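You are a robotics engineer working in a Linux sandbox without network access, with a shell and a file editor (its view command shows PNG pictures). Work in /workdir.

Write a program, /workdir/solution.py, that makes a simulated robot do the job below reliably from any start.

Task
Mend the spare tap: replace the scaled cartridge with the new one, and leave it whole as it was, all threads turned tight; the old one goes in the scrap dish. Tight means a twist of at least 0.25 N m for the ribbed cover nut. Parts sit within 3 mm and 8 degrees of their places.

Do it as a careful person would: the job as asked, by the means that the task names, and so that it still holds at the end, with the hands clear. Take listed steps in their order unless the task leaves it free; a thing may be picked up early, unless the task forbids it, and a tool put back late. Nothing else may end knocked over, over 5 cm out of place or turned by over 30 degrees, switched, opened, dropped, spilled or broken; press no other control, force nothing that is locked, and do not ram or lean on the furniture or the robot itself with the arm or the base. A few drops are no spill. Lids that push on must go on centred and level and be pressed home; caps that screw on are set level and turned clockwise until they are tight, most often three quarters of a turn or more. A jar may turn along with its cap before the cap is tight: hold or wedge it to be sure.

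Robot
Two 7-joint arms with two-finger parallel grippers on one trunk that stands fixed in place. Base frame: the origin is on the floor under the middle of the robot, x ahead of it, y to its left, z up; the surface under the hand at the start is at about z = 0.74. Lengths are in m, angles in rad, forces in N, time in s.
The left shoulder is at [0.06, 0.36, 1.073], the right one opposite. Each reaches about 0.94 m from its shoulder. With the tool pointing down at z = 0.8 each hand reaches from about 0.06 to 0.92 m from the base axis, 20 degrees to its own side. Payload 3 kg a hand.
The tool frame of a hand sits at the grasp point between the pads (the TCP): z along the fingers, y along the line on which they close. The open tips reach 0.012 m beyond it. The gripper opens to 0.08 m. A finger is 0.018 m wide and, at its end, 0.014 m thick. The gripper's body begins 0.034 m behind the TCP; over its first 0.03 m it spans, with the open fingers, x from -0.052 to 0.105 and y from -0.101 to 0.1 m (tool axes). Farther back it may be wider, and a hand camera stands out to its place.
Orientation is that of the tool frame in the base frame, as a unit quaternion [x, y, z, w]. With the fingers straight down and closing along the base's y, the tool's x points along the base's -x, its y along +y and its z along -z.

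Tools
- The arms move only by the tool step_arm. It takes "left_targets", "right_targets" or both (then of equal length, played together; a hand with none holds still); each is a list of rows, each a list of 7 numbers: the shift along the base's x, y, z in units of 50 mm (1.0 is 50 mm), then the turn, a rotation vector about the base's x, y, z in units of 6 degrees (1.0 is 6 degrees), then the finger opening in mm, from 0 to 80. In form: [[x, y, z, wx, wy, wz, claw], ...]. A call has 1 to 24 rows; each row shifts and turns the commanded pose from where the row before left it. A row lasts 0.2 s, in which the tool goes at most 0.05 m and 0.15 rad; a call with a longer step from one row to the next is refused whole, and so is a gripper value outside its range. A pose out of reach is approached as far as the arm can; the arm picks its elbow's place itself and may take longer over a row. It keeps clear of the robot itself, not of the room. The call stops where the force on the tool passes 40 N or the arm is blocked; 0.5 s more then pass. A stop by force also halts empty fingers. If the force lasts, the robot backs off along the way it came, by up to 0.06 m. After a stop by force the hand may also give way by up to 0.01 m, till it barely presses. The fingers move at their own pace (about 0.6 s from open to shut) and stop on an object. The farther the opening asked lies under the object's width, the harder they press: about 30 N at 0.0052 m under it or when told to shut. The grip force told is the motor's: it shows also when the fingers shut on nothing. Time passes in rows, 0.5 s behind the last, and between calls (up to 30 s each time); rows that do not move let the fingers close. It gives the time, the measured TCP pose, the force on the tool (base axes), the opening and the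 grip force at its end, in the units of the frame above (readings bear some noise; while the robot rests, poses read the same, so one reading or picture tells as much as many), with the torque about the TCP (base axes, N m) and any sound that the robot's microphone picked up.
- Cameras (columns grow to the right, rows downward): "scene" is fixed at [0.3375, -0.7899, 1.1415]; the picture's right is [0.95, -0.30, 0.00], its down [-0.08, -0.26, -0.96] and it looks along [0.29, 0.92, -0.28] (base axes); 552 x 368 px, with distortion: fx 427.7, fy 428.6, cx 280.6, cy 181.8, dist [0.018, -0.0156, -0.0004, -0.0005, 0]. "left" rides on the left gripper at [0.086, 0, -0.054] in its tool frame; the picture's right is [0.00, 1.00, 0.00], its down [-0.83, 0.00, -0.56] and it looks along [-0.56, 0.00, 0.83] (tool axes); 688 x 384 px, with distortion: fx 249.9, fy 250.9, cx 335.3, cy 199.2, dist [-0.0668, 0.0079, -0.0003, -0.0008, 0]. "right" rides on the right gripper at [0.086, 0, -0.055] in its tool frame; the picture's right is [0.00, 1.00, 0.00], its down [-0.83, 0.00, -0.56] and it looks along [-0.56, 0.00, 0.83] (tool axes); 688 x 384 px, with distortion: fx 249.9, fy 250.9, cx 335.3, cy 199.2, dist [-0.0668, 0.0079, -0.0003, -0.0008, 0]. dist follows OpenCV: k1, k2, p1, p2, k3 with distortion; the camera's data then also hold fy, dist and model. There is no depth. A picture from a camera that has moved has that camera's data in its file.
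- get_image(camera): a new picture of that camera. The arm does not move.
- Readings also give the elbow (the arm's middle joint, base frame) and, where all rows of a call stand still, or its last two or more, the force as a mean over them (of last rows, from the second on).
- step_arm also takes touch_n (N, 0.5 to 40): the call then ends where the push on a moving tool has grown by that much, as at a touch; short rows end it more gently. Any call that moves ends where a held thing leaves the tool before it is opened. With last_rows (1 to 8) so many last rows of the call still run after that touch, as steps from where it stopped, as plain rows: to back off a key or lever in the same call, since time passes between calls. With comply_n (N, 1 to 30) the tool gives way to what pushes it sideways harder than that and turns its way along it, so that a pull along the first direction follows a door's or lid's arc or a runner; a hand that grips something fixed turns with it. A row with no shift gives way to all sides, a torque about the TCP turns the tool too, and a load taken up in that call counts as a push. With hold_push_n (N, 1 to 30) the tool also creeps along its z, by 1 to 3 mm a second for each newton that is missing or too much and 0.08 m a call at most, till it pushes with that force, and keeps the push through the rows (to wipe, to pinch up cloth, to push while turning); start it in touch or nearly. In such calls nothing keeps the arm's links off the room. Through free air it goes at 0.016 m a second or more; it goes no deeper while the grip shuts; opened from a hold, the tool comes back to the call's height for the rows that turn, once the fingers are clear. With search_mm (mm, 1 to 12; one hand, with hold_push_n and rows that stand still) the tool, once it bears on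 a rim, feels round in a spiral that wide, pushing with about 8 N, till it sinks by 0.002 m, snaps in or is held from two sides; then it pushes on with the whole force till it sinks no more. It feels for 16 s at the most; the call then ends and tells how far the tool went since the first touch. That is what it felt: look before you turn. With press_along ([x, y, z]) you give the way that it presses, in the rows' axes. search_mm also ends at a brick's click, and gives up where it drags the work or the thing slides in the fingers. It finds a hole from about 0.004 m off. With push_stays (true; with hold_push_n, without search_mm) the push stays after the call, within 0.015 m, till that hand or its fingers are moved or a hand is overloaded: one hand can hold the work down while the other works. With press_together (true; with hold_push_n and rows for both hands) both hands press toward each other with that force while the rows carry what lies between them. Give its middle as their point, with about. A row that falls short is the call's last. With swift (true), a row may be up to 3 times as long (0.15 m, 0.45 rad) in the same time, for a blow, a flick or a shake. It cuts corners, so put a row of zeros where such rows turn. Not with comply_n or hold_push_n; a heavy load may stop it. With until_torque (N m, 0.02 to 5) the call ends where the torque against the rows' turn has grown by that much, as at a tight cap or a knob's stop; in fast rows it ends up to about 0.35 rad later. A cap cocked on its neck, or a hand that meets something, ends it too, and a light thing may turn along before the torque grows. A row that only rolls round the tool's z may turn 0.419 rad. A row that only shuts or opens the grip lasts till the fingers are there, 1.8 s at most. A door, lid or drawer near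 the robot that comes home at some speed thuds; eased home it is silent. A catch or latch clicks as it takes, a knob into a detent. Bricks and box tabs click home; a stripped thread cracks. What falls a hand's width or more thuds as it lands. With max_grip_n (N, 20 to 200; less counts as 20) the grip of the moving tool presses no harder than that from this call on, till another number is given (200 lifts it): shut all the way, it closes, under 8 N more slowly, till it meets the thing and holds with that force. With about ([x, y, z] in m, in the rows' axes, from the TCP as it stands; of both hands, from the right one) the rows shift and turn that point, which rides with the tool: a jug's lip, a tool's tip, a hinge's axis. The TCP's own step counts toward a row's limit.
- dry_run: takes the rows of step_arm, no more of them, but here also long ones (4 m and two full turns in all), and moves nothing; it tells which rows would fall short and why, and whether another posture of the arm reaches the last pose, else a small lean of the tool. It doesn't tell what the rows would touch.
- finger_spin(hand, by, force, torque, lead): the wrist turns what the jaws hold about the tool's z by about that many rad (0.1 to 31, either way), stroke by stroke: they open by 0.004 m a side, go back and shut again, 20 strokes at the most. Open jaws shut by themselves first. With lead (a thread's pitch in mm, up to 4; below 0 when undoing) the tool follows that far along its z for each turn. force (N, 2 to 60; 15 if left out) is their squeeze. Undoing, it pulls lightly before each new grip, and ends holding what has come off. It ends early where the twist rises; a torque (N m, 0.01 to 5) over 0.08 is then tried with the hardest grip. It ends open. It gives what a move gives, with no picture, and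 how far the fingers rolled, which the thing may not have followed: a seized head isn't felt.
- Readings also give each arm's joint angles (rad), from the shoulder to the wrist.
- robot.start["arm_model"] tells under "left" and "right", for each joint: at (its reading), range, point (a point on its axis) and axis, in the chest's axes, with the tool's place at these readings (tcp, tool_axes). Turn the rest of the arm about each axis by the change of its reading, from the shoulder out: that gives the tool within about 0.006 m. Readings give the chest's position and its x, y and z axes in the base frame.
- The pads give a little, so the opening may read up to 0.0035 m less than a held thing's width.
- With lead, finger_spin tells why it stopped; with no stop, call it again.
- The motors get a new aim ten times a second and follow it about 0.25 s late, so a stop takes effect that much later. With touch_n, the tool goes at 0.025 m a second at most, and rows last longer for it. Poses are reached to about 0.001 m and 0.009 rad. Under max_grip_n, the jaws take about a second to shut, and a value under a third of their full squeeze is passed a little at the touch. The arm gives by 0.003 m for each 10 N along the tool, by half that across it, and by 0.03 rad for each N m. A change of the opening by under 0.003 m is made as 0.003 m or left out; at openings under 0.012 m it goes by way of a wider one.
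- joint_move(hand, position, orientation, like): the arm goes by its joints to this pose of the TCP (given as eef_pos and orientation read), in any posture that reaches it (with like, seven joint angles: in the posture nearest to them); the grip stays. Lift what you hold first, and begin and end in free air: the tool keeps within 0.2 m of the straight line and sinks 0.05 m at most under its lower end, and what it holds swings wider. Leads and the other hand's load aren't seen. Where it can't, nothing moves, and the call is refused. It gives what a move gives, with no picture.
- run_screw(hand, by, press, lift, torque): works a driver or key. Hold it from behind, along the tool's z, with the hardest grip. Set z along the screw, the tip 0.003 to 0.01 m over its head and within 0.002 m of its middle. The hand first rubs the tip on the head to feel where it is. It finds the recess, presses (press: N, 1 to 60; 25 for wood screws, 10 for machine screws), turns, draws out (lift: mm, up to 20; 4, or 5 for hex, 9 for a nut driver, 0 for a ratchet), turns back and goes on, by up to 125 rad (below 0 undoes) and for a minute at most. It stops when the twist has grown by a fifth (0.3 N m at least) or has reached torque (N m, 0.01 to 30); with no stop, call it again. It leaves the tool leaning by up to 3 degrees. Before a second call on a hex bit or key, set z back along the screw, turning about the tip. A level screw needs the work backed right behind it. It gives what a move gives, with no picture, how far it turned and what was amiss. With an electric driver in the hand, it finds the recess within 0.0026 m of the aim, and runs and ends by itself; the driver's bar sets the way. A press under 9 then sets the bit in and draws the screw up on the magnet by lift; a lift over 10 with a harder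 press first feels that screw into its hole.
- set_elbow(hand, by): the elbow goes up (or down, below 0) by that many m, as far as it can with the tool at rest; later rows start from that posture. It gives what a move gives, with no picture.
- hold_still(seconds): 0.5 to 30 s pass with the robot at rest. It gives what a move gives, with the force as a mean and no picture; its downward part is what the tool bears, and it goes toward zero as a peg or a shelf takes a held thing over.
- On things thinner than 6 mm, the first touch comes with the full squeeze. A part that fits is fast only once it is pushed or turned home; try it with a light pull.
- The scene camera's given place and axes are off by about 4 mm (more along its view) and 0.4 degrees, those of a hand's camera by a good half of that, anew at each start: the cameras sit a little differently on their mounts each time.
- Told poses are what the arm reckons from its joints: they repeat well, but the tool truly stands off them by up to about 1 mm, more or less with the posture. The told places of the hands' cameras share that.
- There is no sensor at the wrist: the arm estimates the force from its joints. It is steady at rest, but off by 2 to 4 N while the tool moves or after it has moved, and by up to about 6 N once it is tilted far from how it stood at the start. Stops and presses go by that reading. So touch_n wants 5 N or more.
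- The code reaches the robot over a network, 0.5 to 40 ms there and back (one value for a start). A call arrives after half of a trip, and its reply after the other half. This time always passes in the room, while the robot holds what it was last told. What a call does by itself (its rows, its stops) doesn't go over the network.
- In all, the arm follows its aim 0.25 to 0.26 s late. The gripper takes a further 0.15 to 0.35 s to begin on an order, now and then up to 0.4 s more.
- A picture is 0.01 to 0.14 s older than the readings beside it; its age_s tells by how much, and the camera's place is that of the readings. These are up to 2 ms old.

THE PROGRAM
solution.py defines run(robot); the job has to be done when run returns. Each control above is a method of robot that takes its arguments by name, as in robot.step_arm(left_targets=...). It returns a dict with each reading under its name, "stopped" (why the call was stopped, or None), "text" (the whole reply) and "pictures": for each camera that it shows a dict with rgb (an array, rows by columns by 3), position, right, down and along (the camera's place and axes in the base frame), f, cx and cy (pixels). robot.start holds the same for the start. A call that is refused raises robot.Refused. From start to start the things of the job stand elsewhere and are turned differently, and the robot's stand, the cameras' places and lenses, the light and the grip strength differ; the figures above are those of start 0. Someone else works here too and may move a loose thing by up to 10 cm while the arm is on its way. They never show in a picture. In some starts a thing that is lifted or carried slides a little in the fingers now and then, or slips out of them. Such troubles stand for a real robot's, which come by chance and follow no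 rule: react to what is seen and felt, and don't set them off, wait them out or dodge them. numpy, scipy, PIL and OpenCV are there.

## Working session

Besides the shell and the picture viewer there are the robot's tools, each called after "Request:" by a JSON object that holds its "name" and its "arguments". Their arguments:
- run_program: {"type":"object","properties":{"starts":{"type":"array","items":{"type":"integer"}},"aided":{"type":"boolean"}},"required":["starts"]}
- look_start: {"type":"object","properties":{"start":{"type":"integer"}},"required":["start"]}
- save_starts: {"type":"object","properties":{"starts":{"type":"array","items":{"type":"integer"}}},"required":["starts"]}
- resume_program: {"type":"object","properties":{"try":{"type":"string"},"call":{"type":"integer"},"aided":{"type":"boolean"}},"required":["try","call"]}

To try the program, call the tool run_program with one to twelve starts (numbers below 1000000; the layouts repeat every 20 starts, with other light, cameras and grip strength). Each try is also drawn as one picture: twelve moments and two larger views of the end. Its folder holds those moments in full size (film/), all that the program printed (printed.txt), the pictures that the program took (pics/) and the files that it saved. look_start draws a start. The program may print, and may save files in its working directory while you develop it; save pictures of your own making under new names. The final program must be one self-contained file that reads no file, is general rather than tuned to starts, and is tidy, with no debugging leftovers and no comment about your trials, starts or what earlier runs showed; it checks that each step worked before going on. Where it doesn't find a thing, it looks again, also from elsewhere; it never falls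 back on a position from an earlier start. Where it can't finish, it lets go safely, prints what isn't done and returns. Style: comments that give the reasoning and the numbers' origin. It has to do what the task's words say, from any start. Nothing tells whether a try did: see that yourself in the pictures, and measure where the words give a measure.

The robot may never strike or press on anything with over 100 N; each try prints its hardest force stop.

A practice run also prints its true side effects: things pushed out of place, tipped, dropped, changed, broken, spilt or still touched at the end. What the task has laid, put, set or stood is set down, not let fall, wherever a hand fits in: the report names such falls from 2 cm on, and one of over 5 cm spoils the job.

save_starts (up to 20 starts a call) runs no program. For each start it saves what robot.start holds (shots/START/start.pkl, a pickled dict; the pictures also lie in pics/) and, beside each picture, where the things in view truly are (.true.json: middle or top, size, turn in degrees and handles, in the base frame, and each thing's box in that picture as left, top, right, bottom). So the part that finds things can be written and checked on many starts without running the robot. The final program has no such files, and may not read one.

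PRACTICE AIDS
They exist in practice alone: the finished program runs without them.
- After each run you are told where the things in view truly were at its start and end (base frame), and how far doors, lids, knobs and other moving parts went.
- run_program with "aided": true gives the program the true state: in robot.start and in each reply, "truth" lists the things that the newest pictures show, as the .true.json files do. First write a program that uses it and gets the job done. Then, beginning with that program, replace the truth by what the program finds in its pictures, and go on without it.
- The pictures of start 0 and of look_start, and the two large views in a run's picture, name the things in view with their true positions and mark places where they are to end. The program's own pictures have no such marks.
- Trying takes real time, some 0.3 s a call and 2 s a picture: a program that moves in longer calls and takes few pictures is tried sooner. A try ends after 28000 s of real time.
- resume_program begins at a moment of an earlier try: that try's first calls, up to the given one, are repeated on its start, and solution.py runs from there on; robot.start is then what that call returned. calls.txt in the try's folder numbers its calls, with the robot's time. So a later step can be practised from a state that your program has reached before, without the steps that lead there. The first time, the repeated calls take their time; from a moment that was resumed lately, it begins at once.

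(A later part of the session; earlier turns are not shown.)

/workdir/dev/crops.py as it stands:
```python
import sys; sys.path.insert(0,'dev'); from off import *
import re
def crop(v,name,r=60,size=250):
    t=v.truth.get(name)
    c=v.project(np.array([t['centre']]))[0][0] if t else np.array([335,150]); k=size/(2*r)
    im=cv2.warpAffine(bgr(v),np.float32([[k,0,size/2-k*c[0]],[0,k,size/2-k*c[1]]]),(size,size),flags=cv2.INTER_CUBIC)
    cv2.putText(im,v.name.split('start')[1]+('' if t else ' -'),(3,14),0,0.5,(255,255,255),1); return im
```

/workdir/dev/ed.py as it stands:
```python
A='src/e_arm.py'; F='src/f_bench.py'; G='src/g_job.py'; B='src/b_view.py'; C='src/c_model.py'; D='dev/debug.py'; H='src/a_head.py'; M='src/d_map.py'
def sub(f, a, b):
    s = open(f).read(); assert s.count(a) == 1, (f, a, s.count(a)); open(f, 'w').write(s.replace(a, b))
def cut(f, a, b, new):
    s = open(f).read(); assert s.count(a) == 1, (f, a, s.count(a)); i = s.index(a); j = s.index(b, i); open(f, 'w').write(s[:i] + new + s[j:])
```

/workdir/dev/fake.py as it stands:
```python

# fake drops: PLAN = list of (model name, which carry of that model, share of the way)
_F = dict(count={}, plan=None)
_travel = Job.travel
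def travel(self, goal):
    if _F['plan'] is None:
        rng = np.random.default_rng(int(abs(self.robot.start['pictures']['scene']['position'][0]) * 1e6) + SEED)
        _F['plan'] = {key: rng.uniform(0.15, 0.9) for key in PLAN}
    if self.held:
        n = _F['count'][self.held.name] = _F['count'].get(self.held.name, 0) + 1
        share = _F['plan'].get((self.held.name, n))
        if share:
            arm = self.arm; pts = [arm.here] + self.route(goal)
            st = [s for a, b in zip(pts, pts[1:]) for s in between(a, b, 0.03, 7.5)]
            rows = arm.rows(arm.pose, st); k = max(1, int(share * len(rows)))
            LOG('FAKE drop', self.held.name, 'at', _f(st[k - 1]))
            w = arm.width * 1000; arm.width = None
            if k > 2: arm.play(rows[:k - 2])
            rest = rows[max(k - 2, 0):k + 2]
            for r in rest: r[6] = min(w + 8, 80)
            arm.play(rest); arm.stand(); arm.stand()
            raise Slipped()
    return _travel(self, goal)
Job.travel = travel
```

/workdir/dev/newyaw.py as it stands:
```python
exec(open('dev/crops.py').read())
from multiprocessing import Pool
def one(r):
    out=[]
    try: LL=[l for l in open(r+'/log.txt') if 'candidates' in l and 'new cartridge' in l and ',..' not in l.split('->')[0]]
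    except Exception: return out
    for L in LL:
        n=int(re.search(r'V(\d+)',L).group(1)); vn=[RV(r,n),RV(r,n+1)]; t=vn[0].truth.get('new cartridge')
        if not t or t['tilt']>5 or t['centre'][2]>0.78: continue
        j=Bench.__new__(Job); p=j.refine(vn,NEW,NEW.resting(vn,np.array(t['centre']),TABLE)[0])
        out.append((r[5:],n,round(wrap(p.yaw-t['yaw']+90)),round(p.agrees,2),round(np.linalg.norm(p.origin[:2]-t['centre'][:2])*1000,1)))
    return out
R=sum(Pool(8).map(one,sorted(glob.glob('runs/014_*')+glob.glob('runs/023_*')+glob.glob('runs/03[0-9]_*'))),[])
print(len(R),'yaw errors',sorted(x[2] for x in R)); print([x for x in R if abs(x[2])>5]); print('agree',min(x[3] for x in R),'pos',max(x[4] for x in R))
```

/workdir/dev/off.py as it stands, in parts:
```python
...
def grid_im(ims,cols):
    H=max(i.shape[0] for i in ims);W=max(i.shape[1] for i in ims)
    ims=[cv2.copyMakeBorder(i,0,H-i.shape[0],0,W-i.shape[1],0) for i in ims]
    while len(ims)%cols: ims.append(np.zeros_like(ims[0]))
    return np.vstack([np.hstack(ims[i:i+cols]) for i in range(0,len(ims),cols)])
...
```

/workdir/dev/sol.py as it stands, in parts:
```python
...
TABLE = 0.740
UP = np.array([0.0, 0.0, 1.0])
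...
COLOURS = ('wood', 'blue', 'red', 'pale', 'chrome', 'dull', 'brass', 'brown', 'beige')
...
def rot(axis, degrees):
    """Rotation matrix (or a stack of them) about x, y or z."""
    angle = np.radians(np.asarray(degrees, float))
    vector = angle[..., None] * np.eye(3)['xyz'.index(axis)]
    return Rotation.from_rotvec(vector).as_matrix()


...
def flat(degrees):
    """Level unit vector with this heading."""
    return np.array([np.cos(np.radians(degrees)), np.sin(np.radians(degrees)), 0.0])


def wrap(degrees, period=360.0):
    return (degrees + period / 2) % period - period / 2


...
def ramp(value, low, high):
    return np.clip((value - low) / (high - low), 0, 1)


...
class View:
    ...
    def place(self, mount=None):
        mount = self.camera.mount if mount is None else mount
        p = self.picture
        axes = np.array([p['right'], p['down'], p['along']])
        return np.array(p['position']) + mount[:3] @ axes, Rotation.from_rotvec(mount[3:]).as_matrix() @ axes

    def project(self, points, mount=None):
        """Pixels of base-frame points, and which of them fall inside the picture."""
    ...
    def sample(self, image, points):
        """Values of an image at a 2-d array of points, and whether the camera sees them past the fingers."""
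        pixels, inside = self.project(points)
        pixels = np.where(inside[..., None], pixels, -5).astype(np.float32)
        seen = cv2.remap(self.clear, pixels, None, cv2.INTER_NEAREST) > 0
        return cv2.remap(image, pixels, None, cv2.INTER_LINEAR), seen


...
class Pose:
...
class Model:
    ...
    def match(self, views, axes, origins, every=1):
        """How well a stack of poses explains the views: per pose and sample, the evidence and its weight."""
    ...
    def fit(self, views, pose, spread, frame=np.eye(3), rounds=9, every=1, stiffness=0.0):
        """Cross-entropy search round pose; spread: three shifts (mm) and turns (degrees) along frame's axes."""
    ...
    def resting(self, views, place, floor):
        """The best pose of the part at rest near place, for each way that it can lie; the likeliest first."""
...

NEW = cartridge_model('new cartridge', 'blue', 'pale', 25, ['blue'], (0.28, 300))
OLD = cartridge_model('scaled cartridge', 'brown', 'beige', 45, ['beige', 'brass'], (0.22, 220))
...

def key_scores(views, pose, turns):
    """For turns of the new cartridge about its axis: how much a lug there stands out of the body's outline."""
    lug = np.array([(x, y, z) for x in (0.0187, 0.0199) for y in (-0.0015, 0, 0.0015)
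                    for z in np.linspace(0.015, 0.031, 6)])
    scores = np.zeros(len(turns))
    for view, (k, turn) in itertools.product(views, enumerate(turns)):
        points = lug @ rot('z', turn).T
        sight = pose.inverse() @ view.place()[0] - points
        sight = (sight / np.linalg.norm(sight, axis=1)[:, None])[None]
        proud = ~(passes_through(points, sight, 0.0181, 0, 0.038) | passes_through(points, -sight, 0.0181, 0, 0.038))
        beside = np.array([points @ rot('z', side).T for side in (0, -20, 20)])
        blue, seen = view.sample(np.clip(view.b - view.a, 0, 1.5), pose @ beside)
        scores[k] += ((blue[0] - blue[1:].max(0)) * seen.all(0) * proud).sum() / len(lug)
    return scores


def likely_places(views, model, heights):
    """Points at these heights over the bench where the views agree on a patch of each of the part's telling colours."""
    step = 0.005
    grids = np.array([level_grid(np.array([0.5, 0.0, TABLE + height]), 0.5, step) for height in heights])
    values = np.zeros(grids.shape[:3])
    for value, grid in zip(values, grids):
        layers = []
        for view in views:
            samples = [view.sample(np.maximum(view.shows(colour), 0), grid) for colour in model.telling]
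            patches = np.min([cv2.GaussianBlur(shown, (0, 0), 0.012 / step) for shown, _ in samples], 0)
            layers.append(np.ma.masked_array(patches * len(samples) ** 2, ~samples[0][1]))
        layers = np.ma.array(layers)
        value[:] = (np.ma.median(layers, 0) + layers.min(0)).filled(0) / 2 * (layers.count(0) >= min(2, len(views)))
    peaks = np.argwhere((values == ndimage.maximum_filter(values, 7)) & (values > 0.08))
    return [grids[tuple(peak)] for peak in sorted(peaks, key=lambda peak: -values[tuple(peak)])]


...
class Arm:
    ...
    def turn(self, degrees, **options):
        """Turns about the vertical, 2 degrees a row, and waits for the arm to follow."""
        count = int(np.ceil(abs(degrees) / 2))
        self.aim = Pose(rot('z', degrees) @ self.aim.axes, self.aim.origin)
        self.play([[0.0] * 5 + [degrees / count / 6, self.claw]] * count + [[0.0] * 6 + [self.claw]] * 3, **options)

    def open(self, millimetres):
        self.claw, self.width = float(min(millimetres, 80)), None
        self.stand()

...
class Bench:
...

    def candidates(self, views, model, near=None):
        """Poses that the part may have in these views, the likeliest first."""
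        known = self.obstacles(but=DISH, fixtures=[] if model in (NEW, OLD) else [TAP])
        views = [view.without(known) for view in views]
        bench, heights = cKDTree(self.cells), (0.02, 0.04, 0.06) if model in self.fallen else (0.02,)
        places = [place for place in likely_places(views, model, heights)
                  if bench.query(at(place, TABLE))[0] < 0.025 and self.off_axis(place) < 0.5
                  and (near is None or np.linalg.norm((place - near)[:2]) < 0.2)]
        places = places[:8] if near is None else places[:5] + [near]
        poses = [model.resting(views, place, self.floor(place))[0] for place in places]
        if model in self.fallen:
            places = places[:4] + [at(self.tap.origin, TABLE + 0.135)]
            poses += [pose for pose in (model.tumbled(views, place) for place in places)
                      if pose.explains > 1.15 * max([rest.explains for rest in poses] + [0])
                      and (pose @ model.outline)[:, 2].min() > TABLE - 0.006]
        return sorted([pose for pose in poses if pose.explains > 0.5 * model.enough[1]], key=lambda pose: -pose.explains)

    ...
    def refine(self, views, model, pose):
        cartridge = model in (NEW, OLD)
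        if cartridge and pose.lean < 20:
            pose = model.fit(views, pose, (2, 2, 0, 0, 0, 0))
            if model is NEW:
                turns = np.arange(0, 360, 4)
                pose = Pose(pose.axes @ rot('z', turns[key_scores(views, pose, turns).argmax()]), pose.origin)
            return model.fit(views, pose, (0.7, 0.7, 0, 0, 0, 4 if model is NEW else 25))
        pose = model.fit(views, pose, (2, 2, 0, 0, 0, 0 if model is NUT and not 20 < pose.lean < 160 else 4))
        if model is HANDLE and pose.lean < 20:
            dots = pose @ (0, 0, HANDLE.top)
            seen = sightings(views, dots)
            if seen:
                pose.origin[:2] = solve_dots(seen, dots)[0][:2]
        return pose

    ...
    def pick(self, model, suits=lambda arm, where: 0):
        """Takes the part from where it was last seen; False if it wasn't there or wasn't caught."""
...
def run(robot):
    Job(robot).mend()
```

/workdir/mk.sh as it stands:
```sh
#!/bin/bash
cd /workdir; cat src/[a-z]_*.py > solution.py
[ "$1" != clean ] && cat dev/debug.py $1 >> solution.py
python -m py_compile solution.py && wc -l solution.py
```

View /workdir/v/a.png

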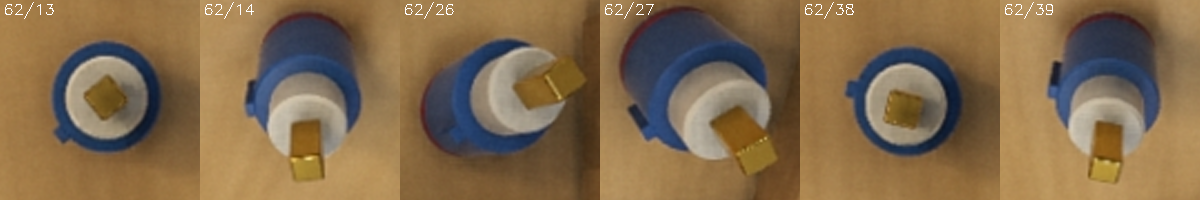

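```bash
cd /workdir && cat > dev/key.py <<'EOF'
exec(open('dev/crops.py').read())
from multiprocessing import Pool
def one(r):
    out=[]
    try: LL=[l for l in open(r+'/log.txt') if 'candidates' in l and 'new cartridge' in l and ',..' not in l.split('->')[0]]
    except Exception: return out
    for L in LL:
        n=int(re.search(r'V(\d+)',L).group(1))
        try: vn=[RV(r,n),RV(r,n+1)]
        except Exception: continue
        t=vn[0].truth.get('new cartridge')
        if not t or t['tilt']>5 or t['centre'][2]>0.78: continue
        pose=NEW.fit(vn,NEW.resting(vn,np.array(t['centre']),TABLE)[0],(2,2,0,0,0,0)); turns=np.arange(0,360,4); T=t['yaw']-90
        def res(s):
            k=s.argmax(); good=abs(wrap(turns-T))<20; return round(wrap(turns[k]-T)), round(s[good].max(),2), round(s[abs(wrap(turns-T))>35].max(),2)
        s0=key_scores(vn,pose,turns)
        ps=[NEW.fit([v],pose,(1.5,1.5,0,0,0,0)) for v in vn]
        s1=sum(key_scores([v],p,turns) for v,p in zip(vn,ps))
        st=sum(NEW.match([v],rot('z',turns)@p.axes,np.tile(p.origin,(len(turns),1)))[0][:,NEW.colours==COLOURS.index('brass')].sum(1) for v,p in zip(vn,ps))
        out.append((r[5:].replace('_start','/'),n,res(s0),res(s1),round(wrap(turns[st.argmax()]-T,90)),round(float(np.ptp(st))),((ps[0].origin-ps[1].origin)[:2]*1000).round(1)))
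    return out
R=sum(Pool(8).map(one,sorted(glob.glob('runs/014_*')+glob.glob('runs/023_*')+glob.glob('runs/03[0-9]_*'))),[])
for x in sorted(R,key=lambda x:min(x[2][1]-x[2][2],x[3][1]-x[3][2]))[:14]: print(*[str(y).replace('np.float64','') for y in x])
print('stem',sorted(x[4] for x in R)); print('s1',sorted(x[3][0] for x in R))
EOF
python dev/key.py
```

```text
030/62 26 (146, (-0.12), (0.0)) (146, (-0.12), (0.0)) 0 57 [-0.1  0.1]
030/62 38 (65, (-0.12), (0.0)) (93, (-0.02), (0.0)) 5 95 [-0.6  0.8]
014/52 17 (-23, (0.0), (0.0)) (-23, (-0.01), (0.0)) 5 49 [-0.6  0. ]
014/51 15 (-6, (0.06), (0.02)) (2, (0.18), (0.04)) 10 41 [1.7 1.5]
014/52 24 (0, (0.12), (0.0)) (0, (0.04), (0.0)) -6 79 [ 0.2 -0.9]
030/62 41 (6, (0.04), (0.0)) (6, (0.1), (0.0)) 10 97 [-0.6  0.2]
014/50 15 (-6, (0.2), (0.0)) (-6, (0.12), (0.01)) 2 104 [-0.5  1. ]
014/52 22 (8, (0.13), (0.0)) (8, (0.14), (0.0)) 2 65 [0.3 0.1]
014/44 15 (-2, (0.16), (0.01)) (-2, (0.28), (0.0)) 6 33 [-0.1  1.8]
014/47 15 (-5, (0.2), (0.01)) (-5, (0.18), (0.01)) -1 95 [0.1 0. ]
023/53 21 (0, (0.23), (0.02)) (0, (0.2), (0.02)) 20 41 [-0.4  1. ]
030/62 13 (3, (0.22), (0.01)) (3, (0.2), (0.01)) -5 105 [ 0.6 -0. ]
023/53 13 (0, (0.38), (0.01)) (0, (0.25), (0.03)) 20 43 [0. 1.]
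014/43 15 (-2, (0.25), (0.01)) (-2, (0.26), (0.01)) 2 17 [0.2 0.8]
stem [-38, -35, -17, -11, -10, -6, -5, -3, -1, 0, 0, 1, 1, 2, 2, 2, 4, 5, 5, 6, 6, 6, 6, 6, 9, 9, 10, 10, 13, 17, 20, 20, 20, 27, 31, 33, 37, 38]
s1 [-23, -6, -5, -4, -4, -3, -3, -3, -3, -3, -2, -2, -2, -2, -2, -1, -1, -1, -1, 0, 0, 0, 0, 0, 1, 1, 1, 1, 1, 2, 2, 3, 4, 4, 6, 8, 93, 146]
```

```bash
cd /workdir && python - <<'EOF'
exec(open('dev/crops.py').read())
ims=[]
for r,n in (('runs/030_start62',38),('runs/030_start62',41),('runs/014_start51',15),('runs/014_start52',24),('runs/014_start52',17)):
    vn=[RV(r,n),RV(r,n+1)]; t=vn[0].truth['new cartridge']; pose=NEW.fit(vn,NEW.resting(vn,np.array(t['centre']),TABLE)[0],(2,2,0,0,0,0)); T=t['yaw']-90
    v=vn[0]; c=v.project((pose@(0,0,0.03))[None])[0][0]; size=230;k=size/70
    W=lambda im: cv2.warpAffine(im,np.float32([[k,0,size/2-k*c[0]],[0,k,size/2-k*c[1]]]),(size,size),flags=cv2.INTER_LINEAR)
    for im in (W(bgr(v)),W(cv2.applyColorMap(np.uint8(255*ramp(v.b-v.a,0,2.5)),cv2.COLORMAP_TURBO))):
        for z,rr,col in ((0.038,0.0175,(255,255,255)),(0.023,0.0193,(0,255,0))):
            for q in v.project(pose@np.array([rr*flat(a)+z*UP for a in T+np.arange(0,360,20)]))[0]: cv2.circle(im,tuple(((q-c)*k+size/2).astype(int)),1,col,-1)
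        ims.append(im)
    s=v.place()[0]-pose@(0,0,0.03); print(r,n,'off vertical %.0f'%np.degrees(np.arctan2(np.hypot(*s[:2]),s[2])),'dist %.3f'%s[2])
cv2.imwrite('v/a.png',grid_im(ims[::2]+ims[1::2],5))
EOF
```

```text
runs/030_start62 38 off vertical 4 dist 0.186
runs/030_start62 41 off vertical 0 dist 0.186
runs/014_start51 15 off vertical 1 dist 0.185
runs/014_start52 24 off vertical 1 dist 0.187
runs/014_start52 17 off vertical 27 dist 0.187
```

View /workdir/v/a.png

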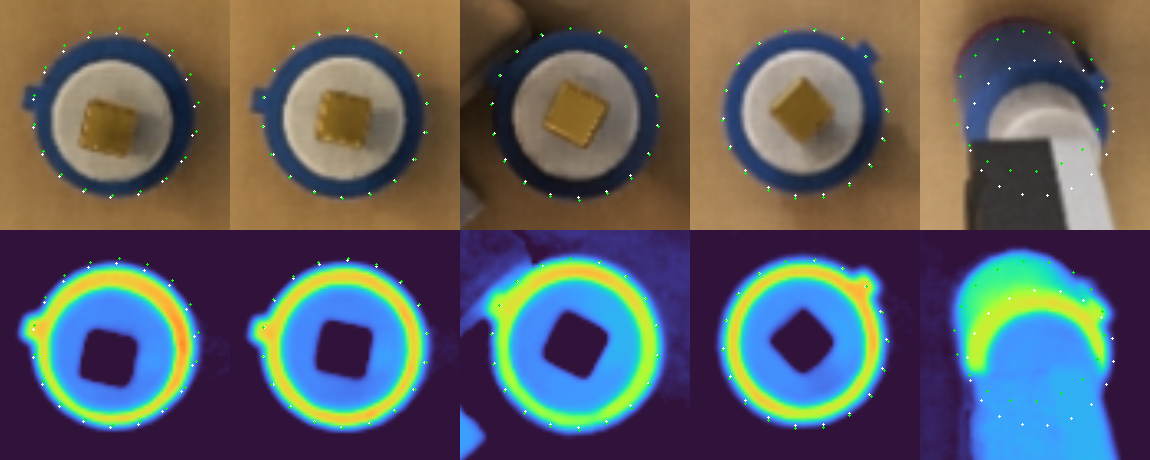

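```bash
cd /workdir && python - <<'EOF'
exec(open('dev/ed.py').read())
cut(C, "def key_scores", "def likely_places", '''def key_heading(views, origin):
    """Where the key points on the upright new cartridge. From above, the key (5 mm wide, or 15 degrees) makes the
    blue outline bulge by 3 mm just under the body's top; slanting views count for less."""
    headings, bulge = np.arange(0, 360, 3), 0
    rays = origin + 0.037 * UP + np.linspace(0.015, 0.023, 17)[:, None, None] * np.array([flat(h) for h in headings])
    for view in views:
        reach = view.sample(ramp(view.b - view.a, 0.4, 1.0), rays)[0].sum(0)
        sight = view.place()[0] - origin
        weight = (sight[2] / np.linalg.norm(sight)) ** 16
        bulge += weight * np.maximum(reach - np.maximum(np.roll(reach, 7), np.roll(reach, -7)), 0)
    return headings[ndimage.gaussian_filter1d(bulge, 1.5, mode='wrap').argmax()]


''')
cut(F, "                turns = np.arange(0, 360, 4)\n", "        pose = model.fit(views, pose, (2, 2, 0, 0, 0, 0 if", """                pose = Pose(rot('z', key_heading(views, pose.origin)), pose.origin)
            return model.fit(views, pose, (0.7, 0.7, 0, 0, 0, 0 if model is NEW else 25))
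""")
sub(F, "> 0.5 * model.enough[1]]", "> 0.4 * model.enough[1]]")
EOF
python dev/newyaw.py; python - <<'EOF'
exec(open('dev/crops.py').read())
import sol
g=ndimage.gaussian_filter1d; out=[]
def spy(x,*a,**k):
    y=g(x,*a,**k); k=y.argmax(); z=y.copy(); z[(np.arange(k-8,k+9))%len(y)]=0; out.append((round(y.max(),1),round(z.max(),1))); return y
ndimage.gaussian_filter1d=spy
for r in sorted(glob.glob('runs/014_*')+glob.glob('runs/023_*')+glob.glob('runs/03[0-9]_*')):
    for L in [l for l in open(r+'/log.txt') if 'candidates' in l and 'new cartridge' in l and ',..' not in l.split('->')[0] and 'l0.0' in l]:
        n=int(re.search(r'V(\d+)',L).group(1)); o=np.array(re.search(r'P\(\[(.*?)\]',L).group(1).split(),float)/1000
        key_heading([RV(r,n),RV(r,n+1)],o)
print(sorted((float(a),float(b)) for a,b in out)[:12], max(b for a,b in out))
EOF
```

```text
38 yaw errors [-95, -5, -3, -3, -2, -2, -2, -2, -1, -1, -1, -1, 0, 0, 0, 0, 0, 0, 0, 0, 1, 1, 1, 1, 1, 1, 1, 1, 1, 1, 1, 1, 1, 2, 2, 2, 2, 128]
[('014_start52', 17, -95, 0.67, np.float64(1.1)), ('030_start62', 26, 128, 0.68, np.float64(1.7))]
agree 0.62 pos 3.5
[(0.1, 0.1), (0.2, 0.1), (0.2, 0.1), (0.3, 0.3), (0.8, 0.5), (1.1, 0.7), (1.4, 0.6), (3.7, 0.1), (3.9, 0.2), (4.0, 0.1), (4.0, 0.1), (4.0, 0.3)] 0.7
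```

```bash
cd /workdir && python - <<'EOF'
exec(open('dev/crops.py').read())
g=ndimage.gaussian_filter1d; out=[]
def spy(x,*a,**k):
    y=g(x,*a,**k); out.append(y.max()); return y
ndimage.gaussian_filter1d=spy
for r in sorted(glob.glob('runs/014_*')+glob.glob('runs/023_*')+glob.glob('runs/03[0-9]_*')):
    LL=open(r+'/log.txt').readlines()
    for i,L in enumerate(LL):
      if 'candidates' in L and 'new cartridge' in L and ',..' not in L.split('->')[0] and 'l0.0' in L:
        n=int(re.search(r'V(\d+)',L).group(1)); o=np.array(re.search(r'P\(\[(.*?)\]',L).group(1).split(),float)/1000
        vs=[RV(r,n),RV(r,n+1)]; h=key_heading(vs,o); s=vs[0].place()[0]-o
        if out[-1]<3: print(r,n,round(out[-1],1),'offv %.0f'%np.degrees(np.arctan2(np.hypot(*s[:2]),s[2])),h,vs[0].truth.get('new cartridge',{}).get('yaw'),LL[i+1][:60].strip())
EOF
cat > dev/p.py <<'EOF'
SEED = 0
PLAN = [('handle', 1), ('cover nut', 1)]
EOF
./mk.sh "dev/fake.py dev/p.py"
```

```text
runs/014_start52 17 0.3 offv 24 300 125.0 320         candidates([V19,V20], new cartridge) -> [P([574
runs/014_start52 22 0.8 offv 19 27 122.0 344         candidates([V24,V25], new cartridge) -> [P([506
runs/014_start53 30 1.4 offv 3 171 -95.0 390       inspect(new cartridge, [460.4 416.9 757.5])
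runs/014_start53 44 0.2 offv 1 330 -95.0 451       inspect(new cartridge, [499.6 518.4 765. ])
runs/014_start53 46 0.1 offv 2 105 -95.0 458       inspect(new cartridge, [561.6 414.3 757.5])
runs/014_start53 50 1.1 offv 5 21 -95.0 476       !! find GiveUp('the new cartridge is nowhere to b
runs/030_start62 26 0.2 offv 22 342 -56.0 357     candidates([V28,V29], new cartridge) -> [P([372.8 1
1435 solution.py
```

Request:
{"name": "run_program", "arguments": {"starts": [67,68,69,70,71,72], "aided": true}}

```text
start 67: the program ran to its end; ended at 838 s after 612 calls; force stops 0; side effects: none; picture: runs/031_start67/film.png
truly, at the start (base frame, m): new cartridge middle [0.381, 0.079, 0.774], turned -109.0 degrees; ribbed cover nut middle [0.468, -0.126, 0.852], turned -90.0 degrees; tap handle middle [0.429, -0.126, 0.892], turned -90.0 degrees; scrap dish top [0.417, -0.269, 0.744], turned 63.0 degrees; filter housing middle [0.503, 0.169, 0.8], turned 90.0 degrees; filter housing middle [0.573, 0.259, 0.8], turned 90.0 degrees; filter housing middle [0.453, 0.259, 0.8], turned 90.0 degrees; swan-neck spout middle [0.3, 0.236, 0.833], turned -90.0 degrees; leaflet middle [0.786, -0.126, 0.873], turned -84.0 degrees
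truly, at the end (base frame, m): new cartridge middle [0.467, -0.125, 0.859], turned -89.0 degrees; ribbed cover nut middle [0.58, 0.204, 0.754], turned 172.0 degrees; tap handle middle [0.322, -0.143, 0.763], turned -82.0 degrees; scaled cartridge middle [0.415, -0.269, 0.778], turned -166.0 degrees; scrap dish top [0.417, -0.269, 0.744], turned 63.0 degrees; sealing ring middle [0.328, 0.566, 0.758], turned 90.0 degrees; flow knob middle [0.328, 0.429, 0.75], turned 90.0 degrees; swan-neck spout middle [0.3, 0.236, 0.833], turned -90.0 degrees; vent stopper middle [0.328, 0.334, 0.764], turned -90.0 degrees; sealing ring middle [0.328, 0.654, 0.758], turned 90.0 degrees; filter housing middle [0.453, 0.259, 0.8], turned 90.0 degrees; inlet elbow middle [0.336, 0.286, 0.769], turned -90.0 degrees; ring rest middle [0.328, 0.654, 0.748], turned -90.0 degrees
Not done: screw the cover nut tight; press the handle on.

start 68: the program ran to its end; ended at 1021 s after 554 calls; force stops 0; side effects: filter housing1 tipped; filter housing1 was pushed out of place; picture: runs/031_start68/film.png
truly, at the start (base frame, m): new cartridge middle [0.306, 0.135, 0.774], turned -70.0 degrees; ribbed cover nut middle [0.468, 0.024, 0.852], turned -90.0 degrees; tap handle middle [0.429, 0.024, 0.892], turned -90.0 degrees; scrap dish top [0.321, -0.018, 0.744], turned 74.0 degrees; filter housing middle [0.503, 0.319, 0.8], turned 90.0 degrees; filter housing middle [0.453, 0.409, 0.8], turned 90.0 degrees; filter housing middle [0.573, 0.409, 0.8], turned 90.0 degrees; swan-neck spout middle [0.3, 0.386, 0.833], turned -90.0 degrees; inlet elbow middle [0.336, 0.436, 0.769], turned -90.0 degrees; fitting stand middle [0.328, 0.434, 0.752], turned -90.0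 degrees
truly, at the end (base frame, m): new cartridge middle [0.467, 0.024, 0.859], turned -89.0 degrees; ribbed cover nut middle [0.468, 0.024, 0.852], turned 18.0 degrees; tap handle middle [0.365, 0.199, 0.753], turned -123.0 degrees; scaled cartridge middle [0.318, -0.017, 0.778], turned -101.0 degrees; scrap dish top [0.321, -0.018, 0.744], turned 74.0 degrees; swan-neck spout middle [0.3, 0.386, 0.833], turned -90.0 degrees; filter housing middle [0.441, 0.433, 0.8], turned 78.0 degrees; inlet elbow middle [0.336, 0.436, 0.769], turned -90.0 degrees; flow knob middle [0.328, 0.579, 0.75], turned 90.0 degrees; fitting stand middle [0.328, 0.434, 0.752], turned -90.0 degrees; red tea towel middle [0.478, -0.564, 0.763], its own corners [[0.444, -0.48, 0.741], [0.386, -0.569, 0.742], [0.445, -0.685, 0.754], [0.613, -0.484, 0.741]], 19% lying open; filter housing middle [0.573, 0.41, 0.8], turned 89.0 degrees; filter housing middle [0.521, 0.424, 0.768], turned -19.0 degrees; sealing ring middle [0.328, 0.716, 0.758], turned 90.0 degrees
Not done: press the handle on.

start 69: the program ran to its end; ended at 1076 s after 612 calls; force stops 0; side effects: none; picture: runs/031_start69/film.png
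truly, at the start (base frame, m): new cartridge middle [0.328, 0.042, 0.774], turned 45.0 degrees; ribbed cover nut middle [0.468, 0.074, 0.852], turned -90.0 degrees; tap handle middle [0.429, 0.074, 0.892], turned -90.0 degrees; scrap dish top [0.374, -0.077, 0.744], turned 106.0 degrees; filter housing middle [0.503, 0.369, 0.8], turned 90.0 degrees; leaflet middle [0.723, 0.145, 0.873], turned -74.0 degrees; filter housing middle [0.453, 0.459, 0.8], turned 90.0 degrees; filter housing middle [0.573, 0.459, 0.8], turned 90.0 degrees; swan-neck spout middle [0.3, 0.436, 0.833], turned -90.0 degrees; scrap dish middle [0.374, -0.077, 0.751], turned -74.0 degrees
truly, at the end (base frame, m): new cartridge middle [0.467, 0.074, 0.859], turned -89.0 degrees; ribbed cover nut middle [0.468, 0.074, 0.852], turned 118.0 degrees; tap handle middle [0.288, 0.091, 0.753], turned 179.0 degrees; scaled cartridge middle [0.375, -0.075, 0.778], turned -130.0 degrees; scrap dish top [0.374, -0.077, 0.744], turned 106.0 degrees; swan-neck spout middle [0.3, 0.436, 0.833], turned -88.0 degrees; filter housing middle [0.453, 0.459, 0.8], turned 90.0 degrees; inlet elbow middle [0.336, 0.486, 0.769], turned -90.0 degrees; filter housing middle [0.503, 0.369, 0.8], turned 90.0 degrees; fitting stand middle [0.328, 0.484, 0.752], turned -90.0 degrees; red tea towel middle [0.478, -0.514, 0.763], its own corners [[0.444, -0.43, 0.741], [0.385, -0.519, 0.742], [0.445, -0.635, 0.754], [0.613, -0.434, 0.741]], 19% lying open; filter housing middle [0.573, 0.459, 0.8], turned 90.0 degrees; flow knob middle [0.328, 0.629, 0.75], turned 90.0 degrees
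Not done: press the handle on.

start 70: the program ran to its end; ended at 1654 s after 1092 calls; force stops 0; side effects: none; picture: runs/031_start70/film.png
truly, at the start (base frame, m): new cartridge middle [0.381, 0.062, 0.774], turned -88.0 degrees; ribbed cover nut middle [0.518, 0.024, 0.852], turned -90.0 degrees; tap handle middle [0.479, 0.024, 0.892], turned -90.0 degrees; scrap dish top [0.467, -0.12, 0.744], turned 73.0 degrees; filter housing middle [0.553, 0.319, 0.8], turned 90.0 degrees; filter housing middle [0.503, 0.409, 0.8], turned 90.0 degrees; swan-neck spout middle [0.35, 0.386, 0.833], turned -90.0 degrees; filter housing middle [0.623, 0.409, 0.8], turned 90.0 degrees; leaflet middle [0.723, 0.043, 0.873], turned -89.0 degrees; inlet elbow middle [0.386, 0.436, 0.769], turned -90.0 degrees
truly, at the end (base frame, m): new cartridge middle [0.517, 0.024, 0.859], turned -90.0 degrees; ribbed cover nut middle [0.518, 0.024, 0.852], turned 10.0 degrees; tap handle middle [0.404, 0.191, 0.753], turned -85.0 degrees; scaled cartridge middle [0.467, -0.117, 0.778], turned -165.0 degrees; scrap dish top [0.467, -0.12, 0.744], turned 73.0 degrees; swan-neck spout middle [0.35, 0.386, 0.833], turned -90.0 degrees; inlet elbow middle [0.386, 0.436, 0.769], turned -90.0 degrees; vent stopper middle [0.378, 0.484, 0.764], turned -90.0 degrees; filter housing middle [0.503, 0.409, 0.8], turned 90.0 degrees; flow knob middle [0.378, 0.579, 0.75], turned 90.0 degrees; fitting stand middle [0.378, 0.434, 0.752], turned -90.0 degrees; red tea towel middle [0.528, -0.564, 0.763], its own corners [[0.494, -0.48, 0.741], [0.436, -0.569, 0.742], [0.495, -0.685, 0.754], [0.663, -0.484, 0.741]], 19% lying open; filter housing middle [0.553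, 0.319, 0.8], turned 90.0 degrees; filter housing middle [0.623, 0.409, 0.8], turned 90.0 degrees; sealing ring middle [0.378, 0.716, 0.758], turned 90.0 degrees
Not done: press the handle on.

start 71: the program ran to its end; ended at 819 s after 460 calls; force stops 0; side effects: tap nut is still touched; picture: runs/031_start71/film.png
truly, at the start (base frame, m): new cartridge middle [0.661, 0.044, 0.774], turned -160.0 degrees; ribbed cover nut middle [0.618, 0.124, 0.852], turned -90.0 degrees; tap handle middle [0.579, 0.124, 0.892], turned -90.0 degrees; scrap dish top [0.519, 0.021, 0.744], turned 55.0 degrees; swan-neck spout middle [0.45, 0.486, 0.833], turned -90.0 degrees; filter housing middle [0.653, 0.419, 0.8], turned 90.0 degrees; filter housing middle [0.603, 0.509, 0.8], turned 90.0 degrees; inlet elbow middle [0.486, 0.536, 0.769], turned -90.0 degrees; filter housing middle [0.723, 0.509, 0.8], turned 90.0 degrees; fitting stand middle [0.478, 0.534, 0.752], turned -90.0 degrees; vent stopper middle [0.478, 0.584, 0.764], turned -90.0 degrees
truly, at the end (base frame, m): new cartridge middle [0.617, 0.124, 0.859], turned -90.0 degrees; ribbed cover nut middle [0.433, 0.189, 0.908], turned -109.0 degrees; tap handle middle [0.541, 0.284, 0.763], turned -99.0 degrees; scaled cartridge middle [0.519, 0.021, 0.778], turned -6.0 degrees; scrap dish top [0.519, 0.021, 0.744], turned 55.0 degrees; scrap dish middle [0.519, 0.021, 0.751], turned -125.0 degrees; swan-neck spout middle [0.45, 0.486, 0.833], turned -90.0 degrees; filter housing middle [0.653, 0.419, 0.8], turned 90.0 degrees; filter housing middle [0.603, 0.509, 0.8], turned 90.0 degrees; fitting stand middle [0.478, 0.534, 0.752], turned -90.0 degrees; leaflet middle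 [0.833, 0.221, 0.873], turned -86.0 degrees; filter housing middle [0.723, 0.509, 0.8], turned 90.0 degrees
Not done: screw the cover nut tight; press the handle on.

start 72: the program ran to its end; ended at 1069 s after 590 calls; force stops 0; side effects: none; picture: runs/031_start72/film.png
truly, at the start (base frame, m): new cartridge middle [0.576, 0.117, 0.774], turned 125.0 degrees; ribbed cover nut middle [0.518, -0.076, 0.852], turned -90.0 degrees; tap handle middle [0.479, -0.076, 0.892], turned -90.0 degrees; scrap dish top [0.418, 0.053, 0.744], turned -91.0 degrees; filter housing middle [0.623, 0.309, 0.8], turned 90.0 degrees; filter housing middle [0.553, 0.219, 0.8], turned 90.0 degrees; filter housing middle [0.503, 0.309, 0.8], turned 90.0 degrees; swan-neck spout middle [0.35, 0.286, 0.833], turned -90.0 degrees; leaflet middle [0.805, -0.027, 0.873], turned -81.0 degrees; inlet elbow middle [0.386, 0.336, 0.769], turned -90.0 degrees
truly, at the end (base frame, m): new cartridge middle [0.516, -0.076, 0.859], turned -89.0 degrees; ribbed cover nut middle [0.518, -0.076, 0.852], turned 16.0 degrees; tap handle middle [0.377, -0.111, 0.757], turned -139.0 degrees; scaled cartridge middle [0.417, 0.054, 0.778], turned -86.0 degrees; scrap dish top [0.418, 0.053, 0.744], turned -91.0 degrees; swan-neck spout middle [0.35, 0.286, 0.833], turned -90.0 degrees; filter housing middle [0.503, 0.309, 0.8], turned 90.0 degrees; fitting stand middle [0.378, 0.334, 0.752], turned -90.0 degrees
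Not done: press the handle on.
```

```bash
cd /workdir && cat > dev/K <<'EOF'
#!/usr/bin/env python3
# K start from to [max lines]: condensed log
import sys,glob,re
r=sorted(glob.glob(f'/workdir/runs/*_start{sys.argv[1]}'))[-1]; a,b=float(sys.argv[2]),float(sys.argv[3]); out=[]
for l in open(r+'/log.txt'):
    m=re.match(r'\s*(\d+)\s+(.*)',l)
    if not m or not a<=int(m.group(1))<=b: continue
    t,x=m.groups(); x=re.sub(r'\s+',' ',x); x=re.sub(r'(\d)\.\d*(?=[ \],)])',r'\1',x) if not re.search('feel|work_in|twist|^-> P|candid|grip',x) else x
    if x.startswith('-> P'):
        q=re.match(r'-> P\(\[(.*?)\] y(\S+) l(\S+) (ag\S+ ex\S+).*?\) ?(.*)',x); x='=[%s] y%.0f l%.0f %s %s'%(' '.join('%.0f'%float(v) for v in q.group(1).split()),float(q.group(2)),float(q.group(3)),q.group(4),re.sub(r'0\.(\d+)',lambda m:str(round(float(m.group(0))*1000)),q.group(5)).replace(',',''))
    elif x.startswith('plan_pick'): x='plan '+(re.search(r'-> (.*)',x).group(1)[:14])
    elif x.startswith('lower'): q=re.match(r'lower\(\[(.*?)\].*-> (\w+) @\[(.*?)\]',x); x='low [%s] %s z%s'%(q.group(1).strip(),q.group(2)[0],q.group(3).split()[2])
    elif x.startswith('grip'): q=re.search(r'-> (\w+).*(op\S+)',x); x='grip %s %s'%(q.group(1)[0],q.group(2))
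    elif x.startswith('candid'):
        if '-> []' not in x: continue
        x='no candidates'
    elif x.startswith(('inspect','pick(','-> True','-> False','-> [V','turn(')): continue
    elif x.startswith('set_down'): x='set_down tilt'+x.split(',')[-2]
    x=x.replace('the force on the tool passed its limit at','LIMIT').replace('stopped stopped in','').replace('; the commanded pose is now the measured one','')
    out.append(f'{t} {x[:130]}')
print(' | '.join(out[:int(sys.argv[4]) if len(sys.argv)>4 else 60]))
EOF
chmod +x dev/K; for s in 67 68 69 70 71 72; do echo "== $s"; python - <<EOF
import re,subprocess
L=open('runs/031_start$s/log.txt').read()
for m in re.finditer(r'(\d+) +FAKE',L):
    t=int(m.group(1)); print(subprocess.run(['dev/K','$s',str(t),str(t+130),'7'],capture_output=True,text=True).stdout.strip())
EOF
done
```

```text
== 67
91 set_down tilt -0 | 91 FAKE drop handle at [ 440 -130 939 2 -0] | 96 !! set_down Slipped() | 96 !! take_off Slipped() | 104 low [467 -127 907 0 0] T z917 | 105 feel(handle) -> 0.0023  | 105 take_off(handle)
281 set_down tilt -0 | 281 FAKE drop cover nut at [509 -48 946 174 -0] | 284 << heard: thud, thud | 286 !! set_down Slipped() | 286 !! take_off Slipped() | 301 low [468 -126 870 0 0] F z869 | 302 feel(cover nut) -> -0.0089
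== 68
96 << heard: pop | 96 set_down tilt -0 | 96 FAKE drop handle at [465 99 939 -18 -0] | 100 << heard: thud, thud | 102 !! set_down Slipped() | 102 !! take_off Slipped() | 113 low [468 23 907 0 0] F z906
274 set_down tilt 0 | 274 FAKE drop cover nut at [400 200 920 4 0 ] | 278 << heard: thud | 280 !! set_down Slipped() | 280 !! take_off Slipped() | 291 low [468 24 870 0 0] F z871 | 292 feel(cover nut) -> -0.0062
== 69
97 set_down tilt -0 | 97 FAKE drop handle at [455 129 938 -1 -0] | 102 !! set_down Slipped() | 102 !! take_off Slipped() | 112 low [468 73 907 0 0] F z909 | 112 feel(handle) -> -0.0061  | 129 =[343 366 775] y83 l174 ag0.98 ex3106 T[348 408 761] y-7.0 t170 z[728 795] @V18
269 set_down tilt -0 | 269 FAKE drop cover nut at [361 179 945 16 -0 ] | 272 << heard: thud | 275 !! set_down Slipped() | 275 !! take_off Slipped() | 285 low [468 74 870 0 0] F z868 | 286 feel(cover nut) -> -0.0092
== 70
90 << heard: pop | 90 set_down tilt -0 | 90 FAKE drop handle at [459 179 914 -3 -0] | 94 << heard: thud | 96 !! set_down Slipped() | 96 !! take_off Slipped() | 107 low [518 25 907 -0 0] F z906
290 set_down tilt -0 | 290 FAKE drop cover nut at [501 17 945 178 -0] | 295 !! set_down Slipped() | 295 !! take_off Slipped() | 308 low [518 24 870 -0 0] T z884 | 309 feel(cover nut) -> 0.0066  | 309 take_off(cover nut)
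== 71
95 << heard: pop | 95 set_down tilt -0 | 95 FAKE drop handle at [579 277 839 -9 -0] | 100 << heard: thud | 102 !! set_down Slipped() | 102 !! take_off Slipped() | 112 low [617 124 907 0 0] F z906
284 set_down tilt -0 | 284 FAKE drop cover nut at [494 162 945 22 -0] | 288 << heard: thud | 290 !! set_down Slipped() | 290 !! take_off Slipped() | 300 low [618 124 870 0 0] F z869 | 301 feel(cover nut) -> -0.0086
== 72
97 << heard: pop | 97 set_down tilt 0 | 97 FAKE drop handle at [463 -95 939 -5 0 ] | 103 !! set_down Slipped() | 103 !! take_off Slipped() | 112 low [518 -76 907 0 0] F z906 | 113 feel(handle) -> -0.0085
269 set_down tilt -0 | 269 FAKE drop cover nut at [607 0 945 1 -0 ] | 273 << heard: thud | 275 !! set_down Slipped() | 275 !! take_off Slipped() | 285 low [518 -75 870 0 0] F z868 | 286 feel(cover nut) -> -0.0091
```

```bash
cd /workdir && echo 67; dev/K 67 303 345 4; dev/K 67 560 640 14; echo 68; dev/K 68 114 160 4; dev/K 68 680 1021 40; echo 69; dev/K 69 690 830 22
```

```text
67
308 no candidates | 308 survey(0)
561 grip F op0.0 | 564 screw_nut_on() | 570 =[194 -112 769] y180 l180 ag0.73 ex1619 T[580 204 754] y172.0 t180 z[740 769] @V46 | 570 turn_over(cover nut) | 570 plan [0,right,..]  | 586 low [194 -108 758 90 50] F z759 | 590 grip F op0.0 | 593 screw_nut_on() | 609 =[195 -164 769] y180 l180 ag0.55 ex1190 T[580 204 754] y172.0 t180 z[740 769] @V51 | 609 turn_over(cover nut) | 609 plan [0,right,..]  | 625 low [193 -161 758 120 50] F z759 | 629 grip F op0.0 | 632 screw_nut_on()
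68
114 feel(handle) -> -0.0088  | 130 =[469 300 775] y115 l174 ag0.87 ex2812 T[451 338 757] y25.0 t175 z[728 786] @V18 | 130 take_off(handle) | 130 take_off(cover nut)
680 grip F op0.0 | 683 press_handle_on() | 698 =[383 138 762] y137 l90 ag0.80 ex1267 T[338 149 758] y-16.0 t93 z[728 787] @V44 | 698 turn_over(handle) | 698 plan [0,left,..]  | 717 low [375 129 765 -132 40] F z765 | 719 grip T op44.2 | 720 set_down tilt -30 | 730 low [405 151 742 -136 -30] T z758 | 732 press_handle_on() | 748 =[394 179 775] y147 l174 ag0.62 ex2024 T[364 198 753] y-122.0 t25 z[706 800] @V49 | 748 turn_over(handle) | 748 plan [0,left,..]  | 765 low [391 178 771 57 -25] T z781 | 767 press_handle_on() | 774 =[396 179 775] y148 l174 ag0.70 ex2289 T[365 198 753] y-122.0 t25 z[706 800] @V52 | 774 turn_over(handle) | 774 plan [0,left,..]  | 791 low [393 177 771 57 -25] T z782 | 793 press_handle_on() | 800 =[396 178 775] y148 l174 ag0.70 ex2301 T[365 198 753] y-122.0 t25 z[706 800] @V55 | 800 turn_over(handle) | 800 plan [0,left,..]  | 816 low [393 177 771 57 -25] T z783 | 818 press_handle_on() | 826 =[396 179 775] y148 l174 ag0.70 ex2308 T[365 198 753] y-122.0 t25 z[706 800] @V58 | 826 turn_over(handle) | 826 plan [0,left,..]  | 841 low [394 177 771 57 -25] T z782 | 843 press_handle_on() | 850 =[396 179 775] y148 l174 ag0.70 ex2307 T[365 198 753] y-122.0 t25 z[706 800] @V61 | 850 turn_over(handle) | 850 plan [0,left,..]  | 865 low [393 177 771 57 -25] T z783 | 867 press_handle_on() | 874 =[395 179 775] y148 l174 ag0.70 ex2297 T[365 198 753] y-122.0 t25 z[706 800] @V64 | 874 turn_over(handle) | 874 plan [0,left,..]  | 891 low [393 177 771 57 -25] T z782 | 893 press_handle_on()
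69
705 low [344 360 771 -186 -10] F z772 | 708 grip T op45.4 | 709 set_down tilt 60 | 712 <<  row 4 (left hand): the held thing left the tool [0, 0, 0] | 712 !! set_down Slipped() | 712 !! turn_over Slipped() | 712 !! press_handle_on Slipped() | 727 low [468 74 907 0 0] F z906 | 728 feel(handle) -> -0.0088  | 735 =[336 350 775] y76 l174 ag0.93 ex2991 T[345 393 761] y-14.0 t170 z[728 794] @V44 | 735 press_handle_on() | 744 =[336 351 775] y77 l174 ag0.87 ex2792 T[345 393 761] y-14.0 t170 z[728 794] @V46 | 744 turn_over(handle) | 744 plan [-0,left,..]  | 764 low [338 351 771 -193 -25] F z770 | 768 grip T op45.5 | 769 set_down tilt 57 | 780 low [309 27 751 -168 57] T z768 | 782 press_handle_on() | 788 =[304 28 762] y105 l90 ag0.78 ex1288 T[314 73 758] y80 t93 z[728 787] @V49 | 788 turn_over(handle) | 788 plan [-0,left,..] 
```

```bash
cd /workdir && echo 70; dev/K 70 108 150 4; dev/K 70 740 900 22; echo 71; dev/K 71 302 340 3; dev/K 71 530 820 40; echo 72; dev/K 72 114 150 3; dev/K 72 690 830 18
```

```text
70
108 feel(handle) -> -0.0087  | 122 =[441 196 775] y-175 l174 ag0.66 ex2154 T[404 191 753] y-85.0 t25 z[706 800] @V18 | 122 take_off(handle) | 122 take_off(cover nut)
741 twist() -> 0.88  | 753 low [518 24 870 -0 0] T z878 | 754 feel(cover nut) -> 0.0008  | 754 press_handle_on() | 759 =[441 196 775] y-175 l174 ag0.65 ex2144 T[404 191 753] y-85.0 t25 z[706 800] @V42 | 759 turn_over(handle) | 759 plan [0,right,..]  | 774 low [440 194 771 95 -25] T z782 | 775 press_handle_on() | 799 =[259 284 740] y-106 l0 ag0.57 ex1765 T[404 191 753] y-85.0 t25 z[706 800] @V49 | 799 plan [0,right,..]  | 816 low [259 284 759 74 0] F z759 | 819 grip F op0.0 | 822 press_handle_on() | 846 survey(0)
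71
315 =[497 174 769] y180 l180 ag0.52 ex1119 T[496 171 754] y-136.0 t0 z[740 769] @V20 | 315 take_off(cover nut) | 315 scrap_old()
531 low [457 162 759 -60 -25] F z759 | 535 grip F op14.5 | 539 screw_nut_on() | 552 =[478 199 769] y180 l180 ag0.75 ex1627 T[478 198 754] y110 t180 z[740 769] @V42 | 552 turn_over(cover nut) | 552 plan [0,left,..]  | 574 low [476 197 759 30 -25] F z759 | 576 grip T op51.7 | 577 set_down tilt 57 | 589 low [467 166 753 -129 57] T z768 | 592 screw_nut_on() | 597 =[463 163 769] y180 l180 ag0.50 ex1055 T[466 168 766] y-40 t90 z[738 794] @V45 | 597 turn_over(cover nut) | 597 plan [0,left,..]  | 616 low [461 164 759 -60 -25] F z759 | 620 grip F op6.1 | 623 screw_nut_on() | 646 =[428 153 766] y20 l90 ag0.98 ex1103 T[442 157 765] y-69.0 t90 z[740 791] @V52 | 646 turn_over(cover nut) | 646 plan [0,left,..]  | 655 screw_nut_on() | 661 survey(0) | 714 survey(0) | 766 =[454 159 766] y-178 l90 ag0.47 ex1005 T[442 157 765] y-69.0 t90 z[740 791] @V75 | 766 turn_over(cover nut) | 766 plan [0,left,..]  | 784 low [439 158 769 2 -30] F z769 | 787 grip T op54.6 | 788 set_down tilt 51 | 794 !! set_down Blocked() | 794 !! turn_over Blocked() | 794 !! screw_nut_on Blocked() | 819 END tap P([618 124 740 ] y-179 l0) left mount [-0 -0 -0 0 -0 -0] pics 77 real 921 cpu 109
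72
131 =[355 -185 775] y56 l174 ag0.90 ex2881 T[378 -149 757] y-34.0 t175 z[728 786] @V18 | 131 take_off(handle) | 131 take_off(cover nut)
737 =[262 -8 740] y-88 l0 ag0.52 ex1643 T[377 -111 757] y-139.0 t93 z[728 787] @V55 | 737 plan [0,left,..]  | 752 low [262 -8 759 -88 0] F z758 | 754 grip F op0.0 | 756 press_handle_on() | 761 =[255 -38 775] y83 l174 ag0.60 ex1988 T[377 -111 757] y-139.0 t93 z[728 787] @V58 | 761 turn_over(handle) | 761 plan [0,left,..]  | 778 low [256 -37 771 -187 -25] F z770 | 782 grip F op0.0 | 785 press_handle_on() | 791 =[259 -2 740] y-88 l0 ag0.50 ex1588 T[377 -111 757] y-139.0 t93 z[728 787] @V61 | 791 plan [0,left,..]  | 805 low [258 -1 759 -88 0] F z759 | 807 grip F op0.0 | 810 press_handle_on() | 814 =[252 -30 775] y80 l174 ag0.56 ex1856 T[377 -111 757] y-139.0 t93 z[728 787] @V64 | 814 turn_over(handle)
```

```bash
cd /workdir && python - <<'EOF'
exec(open('dev/crops.py').read())
ims=[]
for s,n,name in ((68,18,'tap handle'),(68,44,'tap handle'),(68,52,'tap handle'),(69,46,'tap handle'),(69,49,'tap handle'),(70,18,'tap handle'),(71,20,'ribbed cover nut'),(71,42,'ribbed cover nut'),(71,45,'ribbed cover nut')):
    for k in (n-1,n): ims.append(crop(RV(f'runs/031_start{s}',k),name,95 if 'handle' in name else 60,220))
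cv2.imwrite('v/a.png',grid_im(ims,6))
EOF
```

```text
(no output)
```

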